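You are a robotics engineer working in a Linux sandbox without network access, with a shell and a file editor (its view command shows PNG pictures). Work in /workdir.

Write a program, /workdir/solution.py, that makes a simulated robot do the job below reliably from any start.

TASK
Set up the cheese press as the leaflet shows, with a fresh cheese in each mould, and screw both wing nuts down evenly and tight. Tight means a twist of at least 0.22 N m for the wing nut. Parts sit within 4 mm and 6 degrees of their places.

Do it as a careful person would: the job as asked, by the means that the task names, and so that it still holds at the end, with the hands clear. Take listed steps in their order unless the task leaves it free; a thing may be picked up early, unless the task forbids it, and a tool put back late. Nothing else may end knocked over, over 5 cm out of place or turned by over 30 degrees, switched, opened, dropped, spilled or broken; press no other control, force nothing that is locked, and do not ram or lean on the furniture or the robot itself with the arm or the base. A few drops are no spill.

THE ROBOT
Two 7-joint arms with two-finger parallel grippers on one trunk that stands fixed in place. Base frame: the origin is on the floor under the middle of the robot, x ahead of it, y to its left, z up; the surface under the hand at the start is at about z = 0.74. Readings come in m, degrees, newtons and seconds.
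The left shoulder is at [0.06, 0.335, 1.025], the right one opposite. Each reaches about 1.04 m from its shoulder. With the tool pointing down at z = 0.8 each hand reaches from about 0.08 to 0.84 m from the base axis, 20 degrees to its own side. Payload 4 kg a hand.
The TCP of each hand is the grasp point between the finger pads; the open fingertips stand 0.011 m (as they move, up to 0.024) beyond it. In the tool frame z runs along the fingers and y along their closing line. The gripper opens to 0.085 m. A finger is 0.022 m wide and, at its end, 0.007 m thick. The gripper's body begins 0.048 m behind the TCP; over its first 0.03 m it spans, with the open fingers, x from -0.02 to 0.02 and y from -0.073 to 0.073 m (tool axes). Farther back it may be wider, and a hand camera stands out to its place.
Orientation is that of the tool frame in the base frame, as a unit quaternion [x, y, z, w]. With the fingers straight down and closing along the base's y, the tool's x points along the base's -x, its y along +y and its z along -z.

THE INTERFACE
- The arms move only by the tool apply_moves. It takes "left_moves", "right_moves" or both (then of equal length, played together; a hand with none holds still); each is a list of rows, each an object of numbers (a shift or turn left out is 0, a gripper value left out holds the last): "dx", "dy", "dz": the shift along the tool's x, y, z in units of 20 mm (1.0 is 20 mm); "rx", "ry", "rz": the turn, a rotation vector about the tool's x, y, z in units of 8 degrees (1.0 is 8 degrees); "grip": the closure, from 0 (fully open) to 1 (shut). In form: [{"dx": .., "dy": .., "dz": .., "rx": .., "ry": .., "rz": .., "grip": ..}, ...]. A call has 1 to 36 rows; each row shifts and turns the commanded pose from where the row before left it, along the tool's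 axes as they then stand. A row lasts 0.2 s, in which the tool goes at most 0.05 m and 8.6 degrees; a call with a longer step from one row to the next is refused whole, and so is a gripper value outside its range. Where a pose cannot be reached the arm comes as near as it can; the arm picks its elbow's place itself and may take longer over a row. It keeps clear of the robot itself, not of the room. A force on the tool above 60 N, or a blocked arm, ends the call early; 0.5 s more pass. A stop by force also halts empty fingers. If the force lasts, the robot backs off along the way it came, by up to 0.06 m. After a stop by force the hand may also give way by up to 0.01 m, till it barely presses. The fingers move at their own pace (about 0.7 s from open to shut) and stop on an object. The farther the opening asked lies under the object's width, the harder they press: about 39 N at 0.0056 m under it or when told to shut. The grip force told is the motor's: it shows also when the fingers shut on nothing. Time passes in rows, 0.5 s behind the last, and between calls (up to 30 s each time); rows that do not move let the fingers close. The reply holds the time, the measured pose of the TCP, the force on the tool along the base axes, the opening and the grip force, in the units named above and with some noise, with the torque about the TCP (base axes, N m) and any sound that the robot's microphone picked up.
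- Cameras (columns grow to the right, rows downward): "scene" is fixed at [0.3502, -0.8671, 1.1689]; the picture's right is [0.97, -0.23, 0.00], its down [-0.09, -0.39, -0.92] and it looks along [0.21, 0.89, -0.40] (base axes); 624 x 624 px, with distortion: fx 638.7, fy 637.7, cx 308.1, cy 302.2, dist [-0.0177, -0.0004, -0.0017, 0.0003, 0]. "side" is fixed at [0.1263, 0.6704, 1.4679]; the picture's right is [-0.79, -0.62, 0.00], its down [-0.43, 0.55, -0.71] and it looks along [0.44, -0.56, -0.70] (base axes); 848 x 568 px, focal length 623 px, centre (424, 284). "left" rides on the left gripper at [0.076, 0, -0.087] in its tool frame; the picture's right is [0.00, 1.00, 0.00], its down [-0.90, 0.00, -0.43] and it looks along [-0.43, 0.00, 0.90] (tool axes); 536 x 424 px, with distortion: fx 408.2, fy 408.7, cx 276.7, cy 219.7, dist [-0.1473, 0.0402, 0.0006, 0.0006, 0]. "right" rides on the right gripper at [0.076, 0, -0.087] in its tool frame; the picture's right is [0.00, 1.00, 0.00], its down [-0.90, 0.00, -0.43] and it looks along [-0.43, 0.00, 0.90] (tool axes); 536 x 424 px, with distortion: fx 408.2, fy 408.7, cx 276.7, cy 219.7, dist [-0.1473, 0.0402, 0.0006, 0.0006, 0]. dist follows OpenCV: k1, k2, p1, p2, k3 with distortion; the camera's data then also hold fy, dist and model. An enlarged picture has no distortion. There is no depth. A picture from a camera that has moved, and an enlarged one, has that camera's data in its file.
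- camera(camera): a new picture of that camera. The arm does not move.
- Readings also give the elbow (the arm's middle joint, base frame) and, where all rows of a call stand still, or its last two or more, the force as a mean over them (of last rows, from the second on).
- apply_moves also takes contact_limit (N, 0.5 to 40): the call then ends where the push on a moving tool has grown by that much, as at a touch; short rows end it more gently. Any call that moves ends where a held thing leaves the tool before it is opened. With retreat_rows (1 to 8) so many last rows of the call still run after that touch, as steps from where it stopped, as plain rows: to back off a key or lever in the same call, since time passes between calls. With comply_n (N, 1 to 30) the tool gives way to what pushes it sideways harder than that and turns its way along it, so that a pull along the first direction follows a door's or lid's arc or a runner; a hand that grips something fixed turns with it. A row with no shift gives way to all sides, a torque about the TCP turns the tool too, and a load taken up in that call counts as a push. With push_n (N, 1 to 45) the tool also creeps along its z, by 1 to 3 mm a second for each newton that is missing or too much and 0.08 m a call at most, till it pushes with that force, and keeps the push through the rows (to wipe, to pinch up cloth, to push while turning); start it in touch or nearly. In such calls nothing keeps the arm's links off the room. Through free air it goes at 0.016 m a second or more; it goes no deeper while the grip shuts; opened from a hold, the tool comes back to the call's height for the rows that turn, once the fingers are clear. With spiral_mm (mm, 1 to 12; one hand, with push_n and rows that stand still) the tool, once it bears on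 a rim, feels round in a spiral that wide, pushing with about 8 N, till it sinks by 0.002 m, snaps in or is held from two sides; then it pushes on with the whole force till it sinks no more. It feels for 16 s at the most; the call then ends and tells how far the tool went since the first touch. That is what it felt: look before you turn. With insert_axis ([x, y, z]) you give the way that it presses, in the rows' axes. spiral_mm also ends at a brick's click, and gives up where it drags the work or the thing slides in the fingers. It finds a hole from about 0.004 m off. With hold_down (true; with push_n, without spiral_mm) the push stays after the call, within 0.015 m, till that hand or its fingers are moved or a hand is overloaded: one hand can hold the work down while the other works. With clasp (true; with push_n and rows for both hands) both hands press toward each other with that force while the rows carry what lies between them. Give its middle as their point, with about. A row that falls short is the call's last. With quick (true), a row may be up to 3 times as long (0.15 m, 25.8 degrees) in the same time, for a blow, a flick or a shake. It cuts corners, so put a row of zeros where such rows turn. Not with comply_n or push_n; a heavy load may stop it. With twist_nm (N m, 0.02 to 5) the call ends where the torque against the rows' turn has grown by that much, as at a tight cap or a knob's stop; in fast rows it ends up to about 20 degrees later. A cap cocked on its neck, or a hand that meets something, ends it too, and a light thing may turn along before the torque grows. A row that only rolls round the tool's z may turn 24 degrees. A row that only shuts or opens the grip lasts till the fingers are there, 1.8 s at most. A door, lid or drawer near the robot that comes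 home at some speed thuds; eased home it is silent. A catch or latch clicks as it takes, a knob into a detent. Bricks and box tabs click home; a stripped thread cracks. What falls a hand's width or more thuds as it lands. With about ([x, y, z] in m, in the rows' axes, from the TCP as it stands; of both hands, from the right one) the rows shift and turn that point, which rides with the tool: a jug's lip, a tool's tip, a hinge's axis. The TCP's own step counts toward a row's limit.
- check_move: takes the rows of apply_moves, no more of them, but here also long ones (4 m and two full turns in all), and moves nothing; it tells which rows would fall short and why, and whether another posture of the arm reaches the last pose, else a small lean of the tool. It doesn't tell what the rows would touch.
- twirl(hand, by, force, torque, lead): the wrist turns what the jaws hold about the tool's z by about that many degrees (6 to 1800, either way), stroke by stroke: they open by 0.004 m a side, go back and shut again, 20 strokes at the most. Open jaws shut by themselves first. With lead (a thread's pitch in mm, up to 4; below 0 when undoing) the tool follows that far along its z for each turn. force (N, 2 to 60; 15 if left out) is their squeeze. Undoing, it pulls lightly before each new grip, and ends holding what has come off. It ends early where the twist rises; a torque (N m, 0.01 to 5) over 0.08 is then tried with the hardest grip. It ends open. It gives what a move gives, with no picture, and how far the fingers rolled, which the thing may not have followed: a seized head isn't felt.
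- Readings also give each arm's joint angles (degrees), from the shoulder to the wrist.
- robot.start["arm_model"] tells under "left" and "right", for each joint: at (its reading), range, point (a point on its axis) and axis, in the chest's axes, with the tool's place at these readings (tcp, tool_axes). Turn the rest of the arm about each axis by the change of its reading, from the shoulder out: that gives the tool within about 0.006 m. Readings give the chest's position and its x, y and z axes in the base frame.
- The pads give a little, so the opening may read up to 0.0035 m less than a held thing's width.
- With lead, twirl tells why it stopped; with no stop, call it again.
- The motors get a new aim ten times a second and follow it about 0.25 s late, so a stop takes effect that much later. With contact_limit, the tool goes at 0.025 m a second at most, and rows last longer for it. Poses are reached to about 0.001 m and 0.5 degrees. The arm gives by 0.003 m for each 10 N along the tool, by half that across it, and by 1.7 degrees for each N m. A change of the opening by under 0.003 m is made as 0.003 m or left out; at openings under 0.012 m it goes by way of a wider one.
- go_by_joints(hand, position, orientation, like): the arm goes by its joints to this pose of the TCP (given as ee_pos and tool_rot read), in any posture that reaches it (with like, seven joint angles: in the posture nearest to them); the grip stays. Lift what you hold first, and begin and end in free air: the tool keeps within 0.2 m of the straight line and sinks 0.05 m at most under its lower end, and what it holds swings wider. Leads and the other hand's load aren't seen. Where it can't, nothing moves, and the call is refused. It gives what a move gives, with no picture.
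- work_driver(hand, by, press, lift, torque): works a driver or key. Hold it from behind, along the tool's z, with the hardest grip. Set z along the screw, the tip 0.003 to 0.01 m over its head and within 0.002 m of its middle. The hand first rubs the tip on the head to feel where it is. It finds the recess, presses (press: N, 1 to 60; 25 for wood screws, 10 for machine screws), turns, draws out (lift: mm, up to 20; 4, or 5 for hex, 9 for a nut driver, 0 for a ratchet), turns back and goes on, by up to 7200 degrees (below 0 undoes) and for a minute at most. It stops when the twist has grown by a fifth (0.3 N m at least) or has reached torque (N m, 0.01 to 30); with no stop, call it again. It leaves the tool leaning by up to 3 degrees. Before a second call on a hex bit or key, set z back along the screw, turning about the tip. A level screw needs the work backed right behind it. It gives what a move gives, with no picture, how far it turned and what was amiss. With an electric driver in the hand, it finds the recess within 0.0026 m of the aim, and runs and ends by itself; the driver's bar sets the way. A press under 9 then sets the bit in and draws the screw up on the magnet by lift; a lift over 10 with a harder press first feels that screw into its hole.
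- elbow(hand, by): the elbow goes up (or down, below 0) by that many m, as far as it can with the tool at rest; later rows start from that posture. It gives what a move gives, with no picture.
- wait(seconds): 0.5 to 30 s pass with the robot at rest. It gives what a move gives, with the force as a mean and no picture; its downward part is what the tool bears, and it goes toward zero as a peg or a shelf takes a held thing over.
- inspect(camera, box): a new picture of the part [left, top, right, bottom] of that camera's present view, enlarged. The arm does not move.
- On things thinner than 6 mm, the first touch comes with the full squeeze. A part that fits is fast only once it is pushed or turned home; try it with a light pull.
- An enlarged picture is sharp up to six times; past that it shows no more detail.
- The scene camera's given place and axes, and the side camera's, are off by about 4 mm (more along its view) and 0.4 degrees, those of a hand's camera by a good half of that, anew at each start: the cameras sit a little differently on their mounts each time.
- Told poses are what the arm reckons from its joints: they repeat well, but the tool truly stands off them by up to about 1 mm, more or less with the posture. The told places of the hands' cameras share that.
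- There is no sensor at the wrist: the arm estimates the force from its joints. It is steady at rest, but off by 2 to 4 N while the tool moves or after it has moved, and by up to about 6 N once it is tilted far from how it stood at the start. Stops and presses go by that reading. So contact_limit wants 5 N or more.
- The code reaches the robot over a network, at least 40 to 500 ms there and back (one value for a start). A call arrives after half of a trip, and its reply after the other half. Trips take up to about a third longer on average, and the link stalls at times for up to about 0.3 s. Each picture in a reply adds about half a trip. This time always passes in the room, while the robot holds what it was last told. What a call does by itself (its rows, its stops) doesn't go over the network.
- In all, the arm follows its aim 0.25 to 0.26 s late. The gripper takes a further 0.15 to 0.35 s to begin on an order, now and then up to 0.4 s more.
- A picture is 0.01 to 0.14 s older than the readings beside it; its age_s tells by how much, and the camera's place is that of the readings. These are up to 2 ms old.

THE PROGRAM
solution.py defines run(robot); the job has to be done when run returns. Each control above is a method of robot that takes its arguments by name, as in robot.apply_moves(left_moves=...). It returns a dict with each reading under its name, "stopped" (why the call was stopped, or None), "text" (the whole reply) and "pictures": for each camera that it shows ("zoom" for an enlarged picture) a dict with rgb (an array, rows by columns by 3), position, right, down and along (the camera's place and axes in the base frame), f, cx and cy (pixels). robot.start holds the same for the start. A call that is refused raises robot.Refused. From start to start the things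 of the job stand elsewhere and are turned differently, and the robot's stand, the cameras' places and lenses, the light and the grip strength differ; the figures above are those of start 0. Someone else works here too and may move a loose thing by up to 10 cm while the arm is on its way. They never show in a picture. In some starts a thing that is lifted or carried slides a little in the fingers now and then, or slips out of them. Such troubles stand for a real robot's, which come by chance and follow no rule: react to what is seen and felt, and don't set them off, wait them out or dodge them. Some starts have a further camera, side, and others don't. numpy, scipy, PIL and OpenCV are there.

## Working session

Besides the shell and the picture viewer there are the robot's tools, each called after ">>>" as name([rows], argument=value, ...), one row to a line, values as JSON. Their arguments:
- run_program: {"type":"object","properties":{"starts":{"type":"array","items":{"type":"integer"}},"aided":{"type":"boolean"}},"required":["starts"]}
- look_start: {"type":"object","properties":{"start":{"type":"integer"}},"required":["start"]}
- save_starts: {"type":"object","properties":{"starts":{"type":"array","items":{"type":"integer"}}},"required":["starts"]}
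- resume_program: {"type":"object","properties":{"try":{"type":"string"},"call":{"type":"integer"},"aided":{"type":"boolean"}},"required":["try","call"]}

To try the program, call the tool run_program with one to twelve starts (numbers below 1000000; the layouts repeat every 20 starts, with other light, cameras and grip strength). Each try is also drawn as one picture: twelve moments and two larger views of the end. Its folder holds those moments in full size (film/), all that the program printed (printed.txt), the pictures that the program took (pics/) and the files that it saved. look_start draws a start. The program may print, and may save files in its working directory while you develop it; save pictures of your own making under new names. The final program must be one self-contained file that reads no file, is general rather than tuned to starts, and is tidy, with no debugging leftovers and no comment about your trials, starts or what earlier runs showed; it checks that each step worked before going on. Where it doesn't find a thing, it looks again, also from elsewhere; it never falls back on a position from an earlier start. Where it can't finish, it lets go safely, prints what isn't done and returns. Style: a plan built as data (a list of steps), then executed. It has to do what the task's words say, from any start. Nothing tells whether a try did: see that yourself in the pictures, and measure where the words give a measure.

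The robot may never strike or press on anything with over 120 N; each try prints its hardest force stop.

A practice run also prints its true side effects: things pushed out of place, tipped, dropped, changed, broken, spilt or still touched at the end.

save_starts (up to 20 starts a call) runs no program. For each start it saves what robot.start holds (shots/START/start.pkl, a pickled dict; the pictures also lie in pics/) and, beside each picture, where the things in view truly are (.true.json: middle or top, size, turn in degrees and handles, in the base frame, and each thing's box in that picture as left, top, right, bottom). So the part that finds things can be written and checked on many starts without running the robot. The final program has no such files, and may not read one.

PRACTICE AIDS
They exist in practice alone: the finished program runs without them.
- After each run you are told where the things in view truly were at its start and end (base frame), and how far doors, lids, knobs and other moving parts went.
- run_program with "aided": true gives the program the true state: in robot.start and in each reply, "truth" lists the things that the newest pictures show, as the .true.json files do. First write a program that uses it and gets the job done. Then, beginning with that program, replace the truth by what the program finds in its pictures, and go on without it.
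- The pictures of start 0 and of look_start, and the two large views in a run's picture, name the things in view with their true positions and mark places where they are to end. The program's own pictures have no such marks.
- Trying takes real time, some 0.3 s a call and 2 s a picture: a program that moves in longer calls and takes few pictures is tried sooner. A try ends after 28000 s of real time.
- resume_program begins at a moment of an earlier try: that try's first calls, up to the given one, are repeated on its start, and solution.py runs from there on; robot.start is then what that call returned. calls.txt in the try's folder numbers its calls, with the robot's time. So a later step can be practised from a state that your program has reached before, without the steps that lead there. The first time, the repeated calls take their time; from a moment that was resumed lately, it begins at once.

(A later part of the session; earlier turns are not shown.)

```bash
cd /workdir && cat src/h_job.py
```

```text
# -------------------------------------------------------------------------------------- the job

# Where a part belongs: on which side, at which place in which part's frame, and by which parts it is aimed.
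Seat = namedtuple("Seat", "kind side support at guides entry drop swing")

FORK, FORK_HEIGHT, FORK_PLAY, FORK_LEAD = 0.022, 0.007, 38.8, 12.0
WRIST_SWEEP = 135


class Job:
    """The steps of the job. After a Trouble, each can be taken up again from the state that it left."""

    def __init__(self, robot):
        self.pilot = Pilot(robot)
        self.room, self.hands = self.pilot.room, self.pilot.hands
        self.failures, self.misses = [], 0

    def planner(self, thing):
        return Planner(self.room, self.hands, thing, self.failures)

    def take_stock(self):
        for hand in self.hands:
            hand.rise(max(0, 1.09 - hand.aim.p[2]), 0.03)
            hand.calibrate()
        missing = self.pilot.search([thing for thing in self.room.things if not thing.pose])
        names = [thing.kind.name for thing in missing if thing.kind is not LEAFLET]
        if names:
            raise GiveUp("nowhere to be seen: " + ", ".join(names))
        self.room.add_rods()

    # ---- picking up

    def choose(self, seat):
        """The next carry toward the seat, for the part of its kind that gets there most easily."""
        parts = self.room.loose(seat.kind)
        if self.pilot.search([thing for thing in parts if not thing.pose]) == parts:
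            raise GiveUp(f"a {seat.kind.name} is nowhere to be seen")
        carries = [self.planner(thing).next_carry(self.goal_of(seat)) for thing in parts if thing.pose]
        if not any(carries):
            raise GiveUp(f"no hand can get at the {seat.kind.name}")
        return min(filter(None, carries), key=lambda carry: carry.cost)

    def pick_up(self, carry):
        """Takes the part, unless a close look shows it too far off for the grip that was planned."""
        hand, thing, grip, jaws = carry.hand, carry.thing, carry.grip, carry.grip.jaws
        planned, rest, tool = thing.pose, thing.rest, carry.pick @ grip.tool
        self.failures.append(tool)
        vantage = self.pilot.vantage(hand, tool.shifted(APPROACH * Z), [thing], OVER_PARTS, jaws.opening)
        self.pilot.travel(hand, vantage, jaws.opening)
        self.pilot.locate([hand.look()[0]], thing, 0.007, 10)
        part = thing.pose @ planned.inverse() @ carry.pick
        if thing.rest is not rest or norm(part.p - carry.pick.p) > 0.007 or abs(wrap(part.yaw - carry.pick.yaw)) > 9:
            self.failures.pop()
            return False
        tool = part @ grip.tool
        self.pilot.come_over(hand, tool)
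        if hand.feel(tool, 8) > 0.002:
            raise Trouble(f"the fingers met something on their way to the {thing.kind.name}")
        if not hand.grasp(jaws):
            width = hand.opening
            hand.open_to(jaws.opening)
            if width < jaws.width / 2:
                raise Missing(thing)
            raise Trouble(f"the fingers shut to {width / MM:.1f} mm on the {thing.kind.name}")
        hand.load = Load(thing, grip, grip.tool.inverse().shifted(hand.pose.local(tool.p) * (1, 0, 1)))
        thing.lose()
        self.failures.pop()
        hand.rise(APPROACH)
        return True

    # ---- putting down

    def goal_of(self, seat):
        support = self.room.part(seat.support, seat.side).pose
        return Goal(support @ Pose(seat.at), UPRIGHT, seat.entry, seat.drop, seat.swing, True)

    def line_up(self, hand, goal, seat):
        """Looks at the part and its seat together, from above the rods and then close by, and corrects the goal."""
        turn, views = self.goal_of(seat).pose.inverse() @ goal.pose, []
        deep = goal.pose.p[2] + goal.drop + goal.entry < OVER_PRESS - 0.04
        for floor in (OVER_PRESS, TABLE) if deep else (TABLE,):
            hover = resting_pose(goal, hand.load.pose).shifted((goal.entry + HOVER) * Z)
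            guides = [self.room.nearest(kind, hover.p) for kind in seat.guides]
            self.pilot.travel(hand, self.pilot.vantage(hand, hover, guides, floor))
            view, tool = hand.look()
            if not self.pilot.check_hold(hand, view, tool):
                raise Trouble(f"the {seat.kind.name} is not made out between the fingers")
            views.append(view)
            for guide in guides:
                self.pilot.locate(views, guide)
            goal = goal._replace(pose=self.goal_of(seat).pose @ turn)
        return goal

    def lower(self, hand, goal):
        """Feels the part down into place, and sees on the way that it has not caught on an edge."""
        kind, rest = hand.load.thing.kind, resting_pose(goal, hand.load.pose)
        self.pilot.come_over(hand, rest)
        stages = [(goal.entry - 0.007, 0.003), (0, 0.006)] if goal.entry > 0.015 else [(0, 0.003 if goal.fine else 0.006)]
        for height, allowed in stages:
            if hand.feel(rest.shifted((height - 0.0006) * Z)) > 0.0022 and kind in (WASHER, NUT) and goal.fine:
                hand.wriggle()
                rod = self.room.nearest(ROD_END, goal.pose.p)
                self.room.place(rod, rod.pose.shifted(level(hand.pose(hand.load.pose.p) - rod.pose.p)))
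            view, tool = hand.look()
            self.pilot.check_hold(hand, view, tool)
            above = ((tool @ hand.load.pose)(kind.shape.skin) - goal.pose(kind.shape.skin))[:, 2] - goal.drop - height
            if above.max() > allowed:
                raise Trouble(f"the {kind.name} stays {above.max() / MM:.1f} mm above its place")

    def let_go(self, hand, goal):
        thing, grip, held = hand.load
        pose = hand.pose @ held
        thing.pose = levelled(pose.shifted((goal.pose.p[2] - pose.p[2]) * Z), goal.rest)
        thing.rest, hand.load = goal.rest, None
        hand.open_to(grip.jaws.release)
        hand.rise(0.03)
        return thing

    def set_down(self, hand, goal):
        """Puts the held part on the table."""
        self.failures.append(resting_pose(goal, hand.load.pose))
        self.pilot.travel(hand, resting_pose(goal, hand.load.pose).shifted((OVER_PARTS - TABLE) * Z))
        self.pilot.check_hold(hand, *hand.look())
        self.lower(hand, goal)
        self.failures.pop()
        self.let_go(hand, goal)

    def confirm(self, hand, thing, seat):
        """Sees that the part which was let go sits in its place, and counts it to the press."""
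        self.pilot.travel(hand, self.pilot.vantage(hand, hand.aim, [thing], TABLE))
        view, _ = hand.look()
        free = np.vstack([on_table(thing.kind, UPRIGHT, 0.003, 6), freedom([0.003 * Z])])
        found = fit([view], thing.kind.shape, thing.pose, free, self.room.screens(thing))
        if found.quality < CONVINCING:
            raise Missing(thing)
        off = found.pose.p - self.goal_of(seat).pose.p
        if norm(off[:2]) > 0.004 or off[2] > 0.003:
            thing.pose = found.pose
            raise Trouble(f"the {thing.kind.name} lies {norm(off) / MM:.1f} mm off its place")
        self.pilot.locate([view], thing)
        thing.pose = likest(thing.kind, thing.pose, self.room.base.pose)
        self.room.add_to_press(thing)

    def fit_part(self, seat):
        """Brings a part to its seat, by way of the table if it has to be turned or to change hands."""
        for _ in range(10):
            hand = next((hand for hand in self.hands if hand.load), None)
            if hand:
                thing, grip, held = hand.load
                _, goal = self.planner(thing).best_goal(hand, grip, held, [self.goal_of(seat)])
                if not goal or self.misses >= 4:
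                    goal = self.planner(thing).spot_for_load(hand)
            else:
                carry = self.choose(seat)
                hand, goal, self.misses = carry.hand, carry.goal, 0
                if not self.pick_up(carry):
                    continue
            if not goal.fine:
                self.set_down(hand, goal)
                continue
            nudge = 0.001 * spin(Z, 120 * self.misses)[:, 0] * bool(self.misses)
            self.misses += 1
            goal = self.line_up(hand, goal, seat)
            self.lower(hand, goal._replace(pose=goal.pose.shifted(nudge)))
            if not seat.swing:
                return self.confirm(hand, self.let_go(hand, goal), seat)
            hand.screw_on(seat.swing)
            return self.room.add_to_press(self.let_go(hand, goal))
        raise Trouble(f"the {seat.kind.name} gets no nearer to its place")

    # ---- screwing down

    def fork_pose(self, hand, nut):
        """The nearly shut fingers astride the nut's wings, with room for a long turn of the wrist."""
        hub = nut.pose.p + (FORK_HEIGHT + 0.006) * Z
        poses = [hand.leaned(Pose(hub + (fingertip(FORK) - 0.006) * Z, pointing(nut.pose.yaw - FORK_LEAD + half)), hub)
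                 for half in (0, 180)]
        return max(poses, key=lambda pose: (hand.heading(pose) - WRIST_SWEEP) % 360)

    def stroke(self, nut, degrees, pace, twist):
        """Drives the nut round by at most so many degrees; gives the twist that stopped it, or else 0."""
        hand = min(self.hands, key=lambda hand: max(0.68, norm(hand.arm(self.fork_pose(hand, nut)))) + 0.001 * hand.parked)
        self.pilot.travel(hand, self.fork_pose(hand, nut).shifted(0.024 * Z), FORK)
        self.pilot.locate([hand.look()[0]], nut, 0.004, 25)
        fork = self.fork_pose(hand, nut)
        if hand.feel(fork) > 0.003:
            raise Trouble("the fingers do not get astride the wing nut")
        slack = FORK_PLAY - FORK_LEAD
        degrees = min(degrees, hand.heading(fork) + WRIST_SWEEP - slack)
        hand.play(hand.roll(slack - 6, 8))
        free = hand.torque[2]
        stopped = hand.play(hand.roll(degrees + 6, pace), twist_nm=twist)
        loaded = hand.torque[2]
        rolled = wrap(yaw_and_lean(fork.R)[0] - yaw_and_lean(hand.pose.R)[0] - 150) + 150
        turned = max(0, rolled - slack)
        nut.pose = nut.pose.turned(-turned * Z).shifted(-turned / 360 * THREAD_PITCH * Z)
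        eased = hand.roll(-12, 6)
        hand.play(eased + hand.way(eased[-1], eased[-1].shifted(0.024 * Z), step=0.012))
        return loaded - (free + hand.torque[2]) / 2 if stopped else 0.0

    def run_down(self, side):
        """Spins a nut down to just above its washer."""
        nut, height = self.room.part(NUT, side), self.room.part(WASHER, side).pose.p[2] + 0.0046
        while (degrees := (nut.pose.p[2] - height) / THREAD_PITCH * 360) > 30:
            if self.stroke(nut, degrees, 20, 0.6):
                raise Trouble("the wing nut met a twist on its way down")

    def tighten(self, degrees, pace, twist, rounds):
        """Gives the nuts short turns by turns, till the twist has stopped both for so many rounds."""
        firm = 0
        for _ in range(16):
            twists = [self.stroke(self.room.part(NUT, side), degrees, pace, twist) for side in BOTH]
            firm = firm + 1 if min(twists) > twist / 2 else 0
            if firm == rounds:
                return print("twist at the nuts: " + ", ".join(f"{value:.2f} N m" for value in twists))
        raise GiveUp("the wing nuts do not get tight")

    def stand_clear(self):
        for hand in self.hands:
            self.pilot.park(hand)

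    # ---- when something goes wrong

    def recover(self, trouble):
        """Backs off from the work, and forgets what has turned out wrong."""
        for hand in self.hands:
            if hand.load and isinstance(trouble, Slipped):
                thing, grip, held = hand.load
                thing.lose((hand.pose @ held).p)
                hand.load = None
                hand.open_to(grip.jaws.opening)
            if not hand.parked and not isinstance(trouble, Missing):
                hand.rise(0.04)
        if isinstance(trouble, Missing) and trouble.thing.fitted:
            self.pilot.find_press()
        elif isinstance(trouble, Missing):
            self.room.mirages.append((trouble.thing.kind, trouble.thing.pose.p))
            trouble.thing.lose()

    def perform(self, step, setbacks):
        trouble = None
        for _ in range(TRIES):
            try:
                if trouble:
                    self.recover(trouble)
                return step.action(self, *step.details)
            except setbacks as setback:
                trouble = setback
                print(f"{step.words}: {trouble}")
        raise GiveUp(f"it went wrong {TRIES} times")

    def put_load_down(self):
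        for hand in self.hands:
            if hand.load:
                self.set_down(hand, self.planner(hand.load.thing).spot_for_load(hand))
        self.stand_clear()


# ------------------------------------------------------------------------------------- the plan

Step = namedtuple("Step", "words action details")

TRIES = 12
SIDES = {-1: "right ", 0: "", 1: "left "}


def fittings(kind, sides, support, x, z, entry, guides=None, drop=0, swing=0):
    """The steps that fit a part on each side, with the lengths in millimetres."""
    return [Step(f"fit the {SIDES[side]}{kind.name}", Job.fit_part, [
        Seat(kind, side, support, (side * x * MM, 0, z * MM), guides or [support], entry * MM, drop * MM, swing)])
        for side in sides]


MIDDLE, BOTH = (0,), (-1, 1)
PLAN = [
    Step("find the parts", Job.take_stock, []),
    *fittings(PAN, MIDDLE, BASE, x=0, z=26, entry=8),
    *fittings(BOARD, MIDDLE, PAN, x=0, z=4, entry=16),
    *fittings(MOULD, BOTH, BOARD, x=46, z=8, entry=5),
    *fittings(CHEESE, BOTH, MOULD, x=0, z=0, entry=27, drop=23),
    *fittings(FOLLOWER, BOTH, MOULD, x=0, z=44, entry=6),
    *fittings(PUSHER, BOTH, FOLLOWER, x=0, z=12, entry=19),
    *fittings(BAR, MIDDLE, BASE, x=0, z=124, entry=34, guides=[BASE, ROD_END]),
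    *fittings(WASHER, BOTH, ROD_END, x=0, z=-14, entry=8, drop=6, guides=[BAR, ROD_END]),
    *fittings(NUT, BOTH, ROD_END, x=0, z=-3.4, entry=4, swing=120, guides=[WASHER, ROD_END]),
    *[Step(f"run the {SIDES[side]}wing nut down", Job.run_down, [side]) for side in BOTH],
    Step("draw both nuts snug", Job.tighten, [100, 3, 0.3, 1]),
    Step("tighten both nuts", Job.tighten, [40, 1.2, 0.5, 2]),
    Step("take the hands away", Job.stand_clear, []),
]


def run(robot):
    job, setbacks = Job(robot), (Trouble, robot.Refused)
    for number, step in enumerate(PLAN):
        try:
            job.perform(step, setbacks)
        except GiveUp as reason:
            print(f"Giving up: {reason}. Not done: " + "; ".join(left.words for left in PLAN[number:]))
            with contextlib.suppress(GiveUp):
                job.perform(Step("let go", Job.put_load_down, []), setbacks)
            return
    print("The press is set up and both wing nuts are tight.")
```

```bash
cd /workdir && cat src/g_pilot.py
```

```text
# ---------------------------------------------------------------------- getting about and looking

OVER_PARTS, OVER_PRESS = TABLE + 0.058, TABLE + ROD_TOP + 0.007
STRAIGHT_DOWN = 25.5
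SURVEY = (0.40, 0.14), (0.68, 0.14), (0.68, 0.42), (0.40, 0.42)
SIDESTEPS = sorted(itertools.product((0, 0.02, 0.045, -0.025), (0, -0.03, 0.03, -0.07, 0.07)), key=norm)
CONVINCING, CLEAR = 0.33, 0.55
# How far a held part may turn about its own axes: as a rule, and when it has slid.
PLAY = {PAN: [(0, 0, 0.5), (0, 0, 1.5)], BAR: [(0, 0, 0.5), (0, 0, 1.5)],
        BOARD: [(0, 0, 3), (0, 0, 9)], NUT: [(0, 7, 5), (0, 8, 20)]}


class Missing(Trouble):
    """A thing is not where it was last seen."""

    def __init__(self, thing):
        super().__init__(f"the {thing.kind.name} is not where it was")
        self.thing = thing


class Pilot:
    """Takes the hands round the room without touching anything, and keeps the room up to date."""

    def __init__(self, robot):
        self.hands = Hand(robot, "left", 1), Hand(robot, "right", -1)
        self.room = Room()

    def legs(self, hand, goal):
        """Up, across and down, at the lowest height at which the way across is clear."""
        obstacles, turn = self.room.obstacles(), hand.turn_to(goal)
        spare = min(0.02, (norm(level(goal.p - hand.aim.p)) + 0.003 * abs(turn)) / 5)
        for height in np.arange(min(hand.aim.p[2], goal.p[2]), 1.25, 0.012):
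            start, end = (pose.shifted(max(0, height - pose.p[2]) * Z) for pose in (hand.aim, goal))
            across = hand.way(start, end, turn)
            if all(hand.clearance(pose, obstacles, TABLE + 2 * spare) > spare for pose in [start, *across]):
                return [leg for leg, rise in ((hand.way(hand.aim, start, step=0.025), start.p - hand.aim.p), (across, Z),
                                              (hand.way(end, goal, step=0.016), end.p - goal.p)) if rise[2] > 0]
        raise Trouble(f"there is no clear way for the {hand.name} hand")

    def go(self, hand, goal, opening=None):
        hand.play([pose for leg in self.legs(hand, goal) for pose in leg + leg[-1:]], opening)

    def come_over(self, hand, goal):
        """Goes to stand above a pose, if it is more than a small correction away."""
        if norm(level(goal.p - hand.aim.p)) > 0.006:
            self.go(hand, goal.shifted(max(0, hand.aim.p[2] - goal.p[2]) * Z))

    def park(self, hand):
        if not hand.parked:
            self.go(hand, Pose((0.38, 0.44 * hand.side, 1.06), pointing(180)))
            hand.parked = True

    def travel(self, hand, goal, opening=None):
        """Goes to a pose with the other hand out of the way."""
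        for other in self.hands:
            if other is not hand:
                self.park(other)
        self.go(hand, goal, opening)

    def vantage(self, hand, work, things, floor, opening=None):
        """A clear pose near the place of work from which the camera tells best where the things are."""
        obstacles, ahead = self.room.obstacles(), unit(level(-work.R[:, 0]))
        best = np.inf, None
        for back, aside in SIDESTEPS:
            tool = work.shifted(aside * np.cross(Z, ahead) - back * ahead)
            cost = 0.006 * np.hypot(back, aside)
            if cost > best[0] - 0.0006:
                break
            while (spare := hand.clearance(hand.leaned(tool), obstacles, floor, opening)) < 0.002 and tool.p[2] < 1.2:
                tool = tool.shifted(np.clip(0.0025 - spare, 0.002, 0.02) * Z)
            tool = hand.leaned(tool)
            sight = Sight(hand.lens, tool @ hand.mount, hand.in_the_way(tool, opening))
            for thing in things:
                free = on_table(thing.kind, thing.rest, 0.005, 3)
                trace = Trace(sight, thing.kind.shape, thing.pose, free, self.room.screens(thing))
                seen = trace.weights.sum() / thing.kind.shape.edges[:, 6].sum()
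                cost += (3 * doubt_of(thing.kind.shape, thing.pose, free, trace.firmness())
                         + 0.005 * norm(sight.camera.p - thing.pose.p) + 0.003 * max(0, 0.5 - seen)) / len(things)
            best = min(best, (cost, tool), key=lambda option: option[0])
        return best[1]

    def locate(self, views, thing, shift=0.005, turn=3):
        """Corrects a thing's pose from views, the newest of which has to show it."""
        shape, screens, options = thing.kind.shape, self.room.screens(thing), []
        for leeway, merit in (1, 1.15), (2.5, 1):
            for rest in (NUT_LYING, NUT_SLUMPED) if thing.rest.tilt else (thing.rest,):
                guess = thing.pose @ thing.rest.inverse() @ rest
                free = on_table(thing.kind, rest, leeway * shift, leeway * turn)
                if rest is NUT_LYING:
                    free = np.vstack([free, freedom(turns=[20 * guess.R[:, 2]])])
                found = fit(views[-1:], shape, guess, free, screens)
                options.append((merit * found.quality, found, rest))
            _, found, rest = max(options, key=lambda option: option[0])
            if found.quality > CLEAR:
                break
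        if found.quality < CONVINCING or found.doubt > 0.001:
            raise Missing(thing)
        if len(views) > 1:
            found = fit(views, shape, found.pose, on_table(thing.kind, rest, 0.002, 1), screens)
        thing.rest = NUT_ROLLED if rest is NUT_LYING and abs(found.pose.R[2, 0]) > 0.1 else rest
        self.room.place(thing, levelled(found.pose, rest))

    def check_hold(self, hand, view, tool):
        """Corrects from a view how the part sits in the fingers; tells whether it was made out there."""
        thing, grip, held = hand.load
        pose, pinch = tool @ held, tool(grip.tool.local(grip.point))
        view.screens, fits = view.screens[:1], []
        for shift, swing, play in zip((0.002, 0.008), (1.5, 12), PLAY.get(thing.kind, [(0, 0, 0)] * 2)):
            turns = [swing * tool.R[:, 1]] + [turn for turn in (pose.R * play).T if turn.any()]
            free = freedom([shift * tool.R[:, 0], shift / 2 * tool.R[:, 2], 0.0006 * tool.R[:, 1]], turns, pose.p - pinch)
            fits.append(fit([view], thing.kind.shape, pose, free, self.room.screens(thing)))
        found = fits[1] if fits[1].quality > 1.08 * fits[0].quality else fits[0]
        if found.quality > CONVINCING:
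            hand.load = hand.load._replace(pose=tool.inverse() @ found.pose)
        elif hand.squeeze < 1:
            raise Slipped(f"the {thing.kind.name} is no longer between the fingers")
        view.screens = hand.in_the_way(tool)
        return found.quality > CONVINCING

    def look_down(self, hand, x, y, height):
        """A view from straight above a place."""
        tool = Pose(R=pointing(180, STRAIGHT_DOWN))
        self.travel(hand, tool.shifted((x, y, height) - tool(hand.mount.p)), None if hand.load else FULL_OPENING)
        return hand.look()[0]

    def search(self, wanted):
        """Looks for things that are not known: first round where they were, then all over, from new places."""
        for thing in wanted:
            if thing.last_seen is not None and not thing.pose:
                x, y = thing.last_seen[:2].clip((0.3, -0.5), (0.68, 0.5))
                hand = min(self.hands, key=lambda hand: (bool(hand.load), -hand.side * y))
                y = hand.side * max(hand.side * y, -0.15)
                views = [self.look_down(hand, x + dx, y + dy, 1.17) for dx, dy in ((-0.04, 0.04), (0.02, -0.04))]
                self.room.take_stock(views, [thing], 0.33, thing.last_seen[:2] - 0.2, thing.last_seen[:2] + 0.2)
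        for ahead, outward, least in (0, 0, 0.33), (-0.06, 0.07, 0.29), (0.03, -0.08, 0.25):
            wanted = [thing for thing in wanted if not thing.pose]
            if wanted:
                views = [self.look_down(hand, x + ahead, (y + outward) * hand.side, 1.19)
                         for hand in self.hands for x, y in SURVEY]
                self.room.take_stock(views, wanted, least)
        return [thing for thing in wanted if not thing.pose]

    def find_press(self):
        """Finds the base again, and with it all that stands on it."""
        room, before = self.room, self.room.base.pose
        seats = {part: before.inverse() @ part.pose for part in room.press}
        room.base.last_seen = before.p
        for part in seats:
            part.pose = None
        missing = self.search([room.base])
        now = before if missing else likest(BASE, room.base.pose, before)
        for part, seat in seats.items():
            part.pose = now @ seat
        if missing:
            raise GiveUp("the press is nowhere to be seen")
```

```bash
cd /workdir && cat src/d_arm.py && cat dev/footer.py
```

```text
# ---------------------------------------------------------------------------------------- arms

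UPPER_ARM, FOREARM = 0.4208, 0.3143
NEAREST, FARTHEST = 0.29, 0.727
SHARPEST = np.cos(np.radians(112))
ROW_KEYS = "dx", "dy", "dz", "rx", "ry", "rz"
LET_GO = "left the tool"

Load = namedtuple("Load", "thing grip pose")


class Slipped(Trouble):
    """The held part has left the fingers."""


def pointing(yaw, pitch=0.0):
    """The tool pointing down; at yaw 0 its camera is toward the robot, and pitch raises the camera."""
    return spin(Z, yaw) @ spin(Y, pitch) @ np.diag([-1.0, 1.0, -1.0])


def yaw_and_lean(R):
    lean = unit(np.array([R[1, 2], -R[0, 2], 0])) * np.degrees(np.arccos(min(-R[2, 2], 1)))
    return bearing(-(spin(lean, -1) @ R)[:, 0]), lean


class Hand:
    """One arm with its gripper and camera; aim is the pose that it was last told to hold."""

    def __init__(self, robot, name, side):
        self.robot, self.name, self.side = robot, name, side
        self.shoulder = np.array(robot.start["chest position"]) + (0.06, 0.335 * side, 0)
        self.lens = robot.start["pictures"][name]
        self.load, self.parked = None, False
        self.read(robot.start)
        self.resync()
        self.told_mount = self.mount = self.pose.inverse() @ camera_pose(self.lens)

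    def read(self, reply):
        position, turn, self.force, self.torque, self.opening, self.squeeze, joints = (
            np.array(reply[f"{self.name}_{key}"])
            for key in ("ee_pos", "tool_rot", "ft_force", "ft_torque", "grip_width", "finger_force", "joint angles"))
        self.pose, self.wrist_roll = Pose(position, Rotation.from_quat(turn).as_matrix()), -self.side * joints[6]

    def resync(self):
        self.aim, self.landings = self.pose, 1

    @property
    def downward(self):
        return (-self.aim.R[2]).tolist()

    def arm(self, pose):
        """The line from the shoulder to the wrist."""
        return pose.p - WRIST * pose.R[:, 2] - self.shoulder

    def heading(self, pose):
        """The wrist's roll: 0 with the camera away from the shoulder. It cannot pass through 180."""
        return wrap(yaw_and_lean(pose.R)[0] - bearing(self.arm(pose)) - 180)

    def turn_to(self, goal):
        present = self.wrist_roll + wrap(self.heading(self.aim) - self.wrist_roll)
        return self.heading(goal) - present + wrap(bearing(self.arm(goal)) - bearing(self.arm(self.aim)))

    def forearm(self, pose):
        """The forearm's direction with the elbow up."""
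        arm = self.arm(pose)
        reach = np.clip(norm(arm), NEAREST, FARTHEST)
        dip = np.degrees(np.arccos((reach ** 2 + FOREARM ** 2 - UPPER_ARM ** 2) / (2 * reach * FOREARM)))
        return spin(unit(np.array([-arm[1], arm[0], 0])), dip) @ unit(arm)

    def strain(self, pose):
        """How awkward a pose is for the arm; infinite if it is out of safe reach."""
        arm, across = self.arm(pose), -self.side * pose.p[1]
        reach = np.sqrt(arm @ arm)
        if not NEAREST + 0.006 < reach < FARTHEST - 0.006 or pose.R[2, 2] > -0.57 or across > 0.22 or arm[0] < 0.1:
            return np.inf
        heading = abs(self.heading(pose))
        if heading > 150 or self.forearm(pose) @ pose.R[:, 2] < SHARPEST + 0.04:
            return np.inf
        return (heading / 150) ** 4 + max(0, reach - 0.69) / 0.04 + max(0, 0.36 - reach) / 0.1 + 2 * max(0, across)

    def leaned(self, pose, pivot=None):
        """The pose, leaned just as far as it takes for the wrist to reach it and to bend to it."""
        for _ in range(25):
            arm, forearm = self.arm(pose), self.forearm(pose)
            excess = norm(arm) - np.clip(norm(arm), NEAREST, FARTHEST)
            overbent = SHARPEST - forearm @ pose.R[:, 2]
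            if abs(excess) > 0.0002:
                pose = pose.turned(-unit(np.cross(Z, arm)) * np.clip(150 * excess, -4, 4), pivot)
            elif overbent > 0.002:
                pose = pose.turned(unit(np.cross(pose.R[:, 2], forearm)) * 35 * overbent, pivot)
            else:
                break
        return pose

    def way(self, start, goal, turn=None, step=0.04, swing=7.5):
        """Poses along the straight line, eased at both ends and at most step and swing apart."""
        (yaw, lean), (goal_yaw, goal_lean) = yaw_and_lean(start.R), yaw_and_lean(goal.R)
        turn = wrap(goal_yaw - yaw) if turn is None else turn + wrap(goal_yaw - yaw - turn)

        def at(t):
            R = spin(lean + t * (goal_lean - lean), 1) @ pointing(yaw + t * turn)
            return self.leaned(Pose(start.p + t * (goal.p - start.p), R))

        shares = np.linspace(0, 1, 17)
        poses = [at(t) for t in shares]
        progress = np.cumsum([0] + [max(norm(b.p - a.p) / step, norm(turn_of(a.R.T @ b.R)) / swing, 1e-9)
                                    for a, b in zip(poses, poses[1:])])
        strides = np.ones(int(progress[-1] + 2) if progress[-1] > 0.5 else 1)
        strides[[0, -1]] = 0.5
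        return [at(t) for t in np.interp(np.cumsum(strides) / strides.sum() * progress[-1], progress, shares)]

    def send(self, rows, **limits):
        reply = self.robot.apply_moves(**{self.name + "_moves": rows}, **limits)
        self.read(reply)
        self.parked = False
        stopped = reply["stopped"]
        if stopped:
            self.resync()
        if self.load and (LET_GO in (stopped or "") or not self.holds(self.load.grip.jaws.width)):
            raise Slipped(f"the {self.load.thing.kind.name} slipped out of the fingers")
        return stopped

    def holds(self, width):
        return max(width - 0.006, width / 3) < self.opening < width + 0.004

    def play(self, poses, opening=None, **limits):
        """Goes through the poses; tells whether one of the limits ended the move early."""
        for first in range(0, len(poses), 36):
            part, rows = poses[first:first + 36], []
            for before, after in zip([self.aim] + part, part):
                step = before.inverse() @ after
                values = np.round(np.r_[step.p / 0.02, turn_of(step.R) / 8], 6)
                rows.append({key: float(value) for key, value in zip(ROW_KEYS, values)})
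            if opening is not None:
                rows[0]["grip"] = float(1 - opening / FULL_OPENING)
            stopped = self.send(rows, **limits)
            if stopped and LET_GO in stopped:
                return self.move(poses[-1], **limits)
            if stopped and not limits:
                raise Trouble(f"the {self.name} arm stopped: {stopped}")
            if stopped:
                return True
            self.settle_on(part[-1], limits)
        return False

    def settle_on(self, aim, limits):
        """Follows the pose that the arm is holding, which shows in where it lands in free air."""
        self.aim = aim
        off, twist = self.pose.p - aim.p, turn_of(self.pose.R @ aim.R.T)
        if "push_n" in limits:
            self.resync()
        elif norm(off) > 0.006 or norm(twist) > 3:
            self.resync()
            raise Trouble(f"the {self.name} arm fell {norm(off) / MM:.0f} mm short")
        elif not limits:
            self.landings = min(self.landings + 1, 5)
            self.aim = aim.turned(twist / self.landings).shifted(off / self.landings)

    def move(self, goal, step=0.04, **limits):
        return self.play(self.way(self.aim, goal, step=step), **limits)

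    def rise(self, height, step=0.012):
        self.move(self.aim.shifted(height * Z), step)

    def feel(self, goal, limit=6):
        """Comes down onto the goal, gently at the end; tells how far from it something held the hand up."""
        height = max(0, self.aim.p[2] - goal.p[2])
        poses = [self.aim, goal.shifted(height * Z), goal.shifted(min(height, 0.009) * Z), goal]
        ways = [self.way(a, b, step=step) for a, b, step in zip(poses, poses[1:], (0.005, 0.005, 0.002))]
        touched = self.play(sum(ways, []), contact_limit=limit)
        return norm(self.pose.p - goal.p) if touched else self.pose.p[2] - goal.p[2]

    def wriggle(self):
        """Presses straight down and feels round in a spiral till the held part sinks."""
        self.send([{}, {}], push_n=5, spiral_mm=4, insert_axis=self.downward)
        self.resync()

    def screw_on(self, degrees):
        """Turns the held nut onto its thread, and off again unless it then holds against a light pull."""
        hub, steps = self.aim(self.load.pose.p), np.linspace(0, degrees, 17)[1:]
        self.play([self.aim.turned(-step * Z, hub) for step in steps], push_n=4, insert_axis=self.downward)
        start = self.aim
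        self.play([start.shifted(lift * MM * Z) for lift in (1, 2, 3, 4, 4)], contact_limit=15)
        if self.pose.p[2] > start.p[2] + 0.0016:
            self.play([self.aim.turned(step * Z, hub) for step in steps])
            raise Trouble("the wing nut has not taken on its thread")
        self.play([start.shifted(MM * Z)], contact_limit=15)

    def roll(self, degrees, pace):
        """The poses of a roll about the tool's own axis, clockwise as seen from above."""
        count = max(1, int(np.ceil(abs(degrees) / pace)))
        return [self.aim @ Pose(R=spin(Z, degrees * n / count)) for n in range(1, count + 1)]

    def open_to(self, opening):
        self.send([{"grip": float(1 - opening / FULL_OPENING)}])

    def grasp(self, jaws):
        """Shuts the fingers on a part; on a soft one a little tighter each time, till they just bear."""
        for tighter in (0, 0.0004, 0.0008, 0.0012) if jaws.squeeze else (0,):
            if tighter:
                self.open_to(jaws.width + 0.004)
            self.open_to(jaws.squeeze - tighter)
            self.send([{}] * 3)
            if self.squeeze > 1.9:
                return self.holds(jaws.width)
        return False

    def clearance(self, tool, obstacles, floor, opening=None):
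        """The room that the hand and its load have to spare at a pose."""
        gaps = obstacles.gaps(tool, hand_boxes(opening or self.opening), floor) - BOX_MARGINS
        if self.load:
            gaps = np.r_[gaps, obstacles.gaps(tool @ self.load.pose, self.load.thing.kind.shape.bounds[None], floor)]
        return gaps.min()

    def in_the_way(self, tool, opening=None):
        """What blocks the camera's view: the fingers, and the load if there is one."""
        screens = [(finger_shape(opening or self.opening), tool)]
        return screens + [(self.load.thing.kind.shape, tool @ self.load.pose)] if self.load else screens

    def look(self, box=None):
        """A view from the hand's camera, enlarged if a box is given, and the tool's pose for it."""
        reply = self.robot.inspect(camera=self.name, box=box) if box else self.robot.camera(camera=self.name)
        picture, = reply["pictures"].values()
        tool = camera_pose(picture) @ self.told_mount.inverse()
        return View(picture, tool @ self.mount, self.in_the_way(tool)), tool

    def calibrate(self):
        """Finds where the camera truly sits from how it sees the hand's own pads."""
        offsets = []
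        for opening in (0.045, 0.035, 0.025, 0.04, 0.03):
            self.open_to(opening)
            view, _ = self.look(box=[170, 225, 384, 395])
            view.camera, view.screens = self.told_mount, []
            found = fit([view], pad_strips(self.opening), Pose(), freedom(0.008 * np.eye(3)))
            if found.quality > 0.6:
                offsets.append(found.pose.p)
            if len(offsets) >= 2 and norm(offsets[-1] - offsets[-2]) < 0.0008:
                self.mount = self.told_mount.shifted(-np.mean(offsets[-2:], 0))
                return
        raise Trouble(f"the {self.name} camera does not make out its own fingers")


# ================= development footer =================
import sys as _sys, time as _time, traceback as _tb, os as _os
_NAME={BASE:'cheese press base',PAN:'whey pan',BOARD:'draining board',MOULD:'cheese mould',CHEESE:'fresh cheese',FOLLOWER:'follower',PUSHER:'pusher block',WASHER:'washer',BAR:'crossbar',NUT:'wing nut',ROD_END:'cheese press base'}
class _D: since=0; guard=170; n=-1; calls=0; truth=[]; clock=0; log=None; fits=None; pic=None
def _say(*a): print(_D.calls,'%.0fs'%_D.clock,*a,file=_D.log,flush=True)
def _f(v,k=1000,n=1): return '('+' '.join('%.*f'%(n,x*k) for x in np.atleast_1d(v))+')'
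class _Robot:
    def __init__(s,r): s.r,s.start,s.Refused=r,r.start,r.Refused
    def __getattr__(s,name):
        def call(**kw):
            _D.calls+=1; _D.since+=1
            if _D.since>_D.guard: _say('GUARD'); print('GUARD'); raise _Stop
            try: r=getattr(s.r,name)(**kw)
            except s.Refused as e: _say('REFUSED',e); raise
            _D.clock=r.get('clock',_D.clock); _D.reply=r
            if 'truth' in r: _D.truth=r['truth']
            if r.get('pictures') and name!='apply_moves': k,p=list(r['pictures'].items())[0]; _D.n+=1; _D.pic=(_D.n,k,{a:b for a,b in p.items() if a!='rgb'})
            if r.get('stopped'):
                h='left' if 'left_moves' in kw else 'right'; _say('   stop',r['stopped'][:95].replace('the force on the tool changed by as much as was asked','CONTACT').split(';')[0],'F',r[h+'_ft_force'],'Tz',r[h+'_ft_torque'][2])
            for k in r:
                if any(w in k for w in('sound','hear','micro')): _say('   SOUND',k,r[k])
            return r
        return call
def _err(kind,pose):
    T=[t for t in _D.truth if t['name']==_NAME.get(kind)]
    if not T: return '',None
    if kind is ROD_END:
        t=T[0]; c=min((Pose.flat(*t['centre'][:2],TABLE,t['yaw'])(np.array([s*ROD,0,ROD_TOP])) for s in(-1,1)),key=lambda c:norm(c-pose.p)); return 'err'+_f(pose.p-c),t
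    c=pose(kind.shape.bounds.mean(0)); t=min(T,key=lambda t:norm(c-t['centre'])); yaw=bearing(pose.R[:,2])+90 if pose.tilt>60 else pose.yaw
    return 'err'+_f(c-t['centre'])+(' dyaw %.1f'%wrap(yaw-t['yaw'],180) if kind.period else '')+' tilt %.1f/%d'%(pose.tilt,t['tilt']),t
_fit=fit
def fit(views,shape,guess,free,screens=()):
    F=_fit(views,shape,guess,free,screens); who=_sys._getframe(1).f_code.co_name; kind=[k for k in _NAME if k.shape is shape]
    if who!='take_stock':
        e,t=_err(kind[0],F.pose) if kind else ('',None)
        _say('  ','#%d'%_D.n,who,kind[0].name if kind else 'pads','q %.2f seen %.2f doubt %.2f dist %.0f'%(F.quality,F.seen,F.doubt*1000,norm(views[0].camera.p-guess.p)*1000),'moved',_f(F.pose.p-guess.p),_f(turn_of(F.pose.R@guess.R.T),1),e)
        _pk.dump(_dumps(dict(who=who,pic=_D.pic,camera=views[0].camera,vscreens=views[0].screens,shape=shape,guess=guess,free=free,screens=list(screens),fit=F,truth=t),globals()),_D.fits); _D.fits.flush()
    return F
def _wrap(cls,name,before=None,after=None):
    f=getattr(cls,name)
    def g(s,*a,**k):
        if before: before(s,*a,**k)
        r=f(s,*a,**k)
        if after: after(s,r,*a,**k)
        return r
    setattr(cls,name,g)
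def _tool(t): y,l=yaw_and_lean(t.R); return '%s yaw %.0f lean %.0f'%(_f(t.p,1000,0),y,norm(l))
_wrap(Job,'pick_up',lambda s,c:_say(' pick',c.thing.kind.name,c.hand.name,'cost %.1f'%c.cost,_tool(c.pick@c.grip.tool),'->',_tool(resting_pose(c.goal,c.grip.tool.inverse())),'fine' if c.goal.fine else 'table'),lambda s,r,c:_say('   held' if r else '   replan',c.hand.opening,c.hand.squeeze))
_wrap(Hand,'feel',None,lambda s,r,g,*a:_say('   feel off',_f(s.pose.p-g.p),'rot',_f(turn_of(s.pose.R@g.R.T),1),'F',s.force))
_wrap(Job,'stroke',None,lambda s,r,nut,*a:_say(' stroke y %.0f'%(nut.pose.p[1]*1000),_f(a,1),'z %.2f'%(nut.pose.p[2]*1000),'twist %.2f'%r,_err(NUT,nut.pose)[0]))
_wrap(Job,'recover',lambda s,t:_say('TROUBLE',type(t).__name__,t))
_wrap(Room,'take_stock',None,lambda s,r,views,wanted,*a:_say(' stock',*['%s:%s'%(t.kind.name[:6],_err(t.kind,t.pose)[0][3:].split(')')[0]+')' if t.pose else 'NONE') for t in wanted]))
def _save(job,r,step,*a):
    if step in PLAN:
        i=PLAN.index(step); _D.since=0; _D.guard=250 if i>14 else 170; _say('DONE',i,step.words,'cpu %.0f'%_time.process_time()); open('state_%d.pkl'%_D.calls,'wb').write(_dumps((i+1,job),globals(),{'robot':job.hands[0].robot}))
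        if i>=_STOP: raise _Stop
class _Stop(Exception): pass
_wrap(Job,'perform',None,_save)
_run=run
def run(robot):
    global Job,PLAN
    np.set_printoptions(precision=1,suppress=True); _D.log=open('log.txt','w'); _D.fits=open('fits.pkl','wb'); robot=_Robot(robot)
    try:
        if _RESUME and robot.start['clock']>1:
            import zlib,base64; _D.calls,blob=_RESUME[min(_RESUME,key=lambda c:abs(c-robot.start['clock']))]; _D.truth=robot.start.get('truth',[])
            first,job=_loads(zlib.decompress(base64.b64decode(blob)),globals(),{'robot':robot}); setbacks=(Trouble,robot.Refused)
            for step in PLAN[first:]: job.perform(step,setbacks)
        else: _run(robot)
    except _Stop: pass
    except Exception: _say(_tb.format_exc()); print(_tb.format_exc()[-900:])
```

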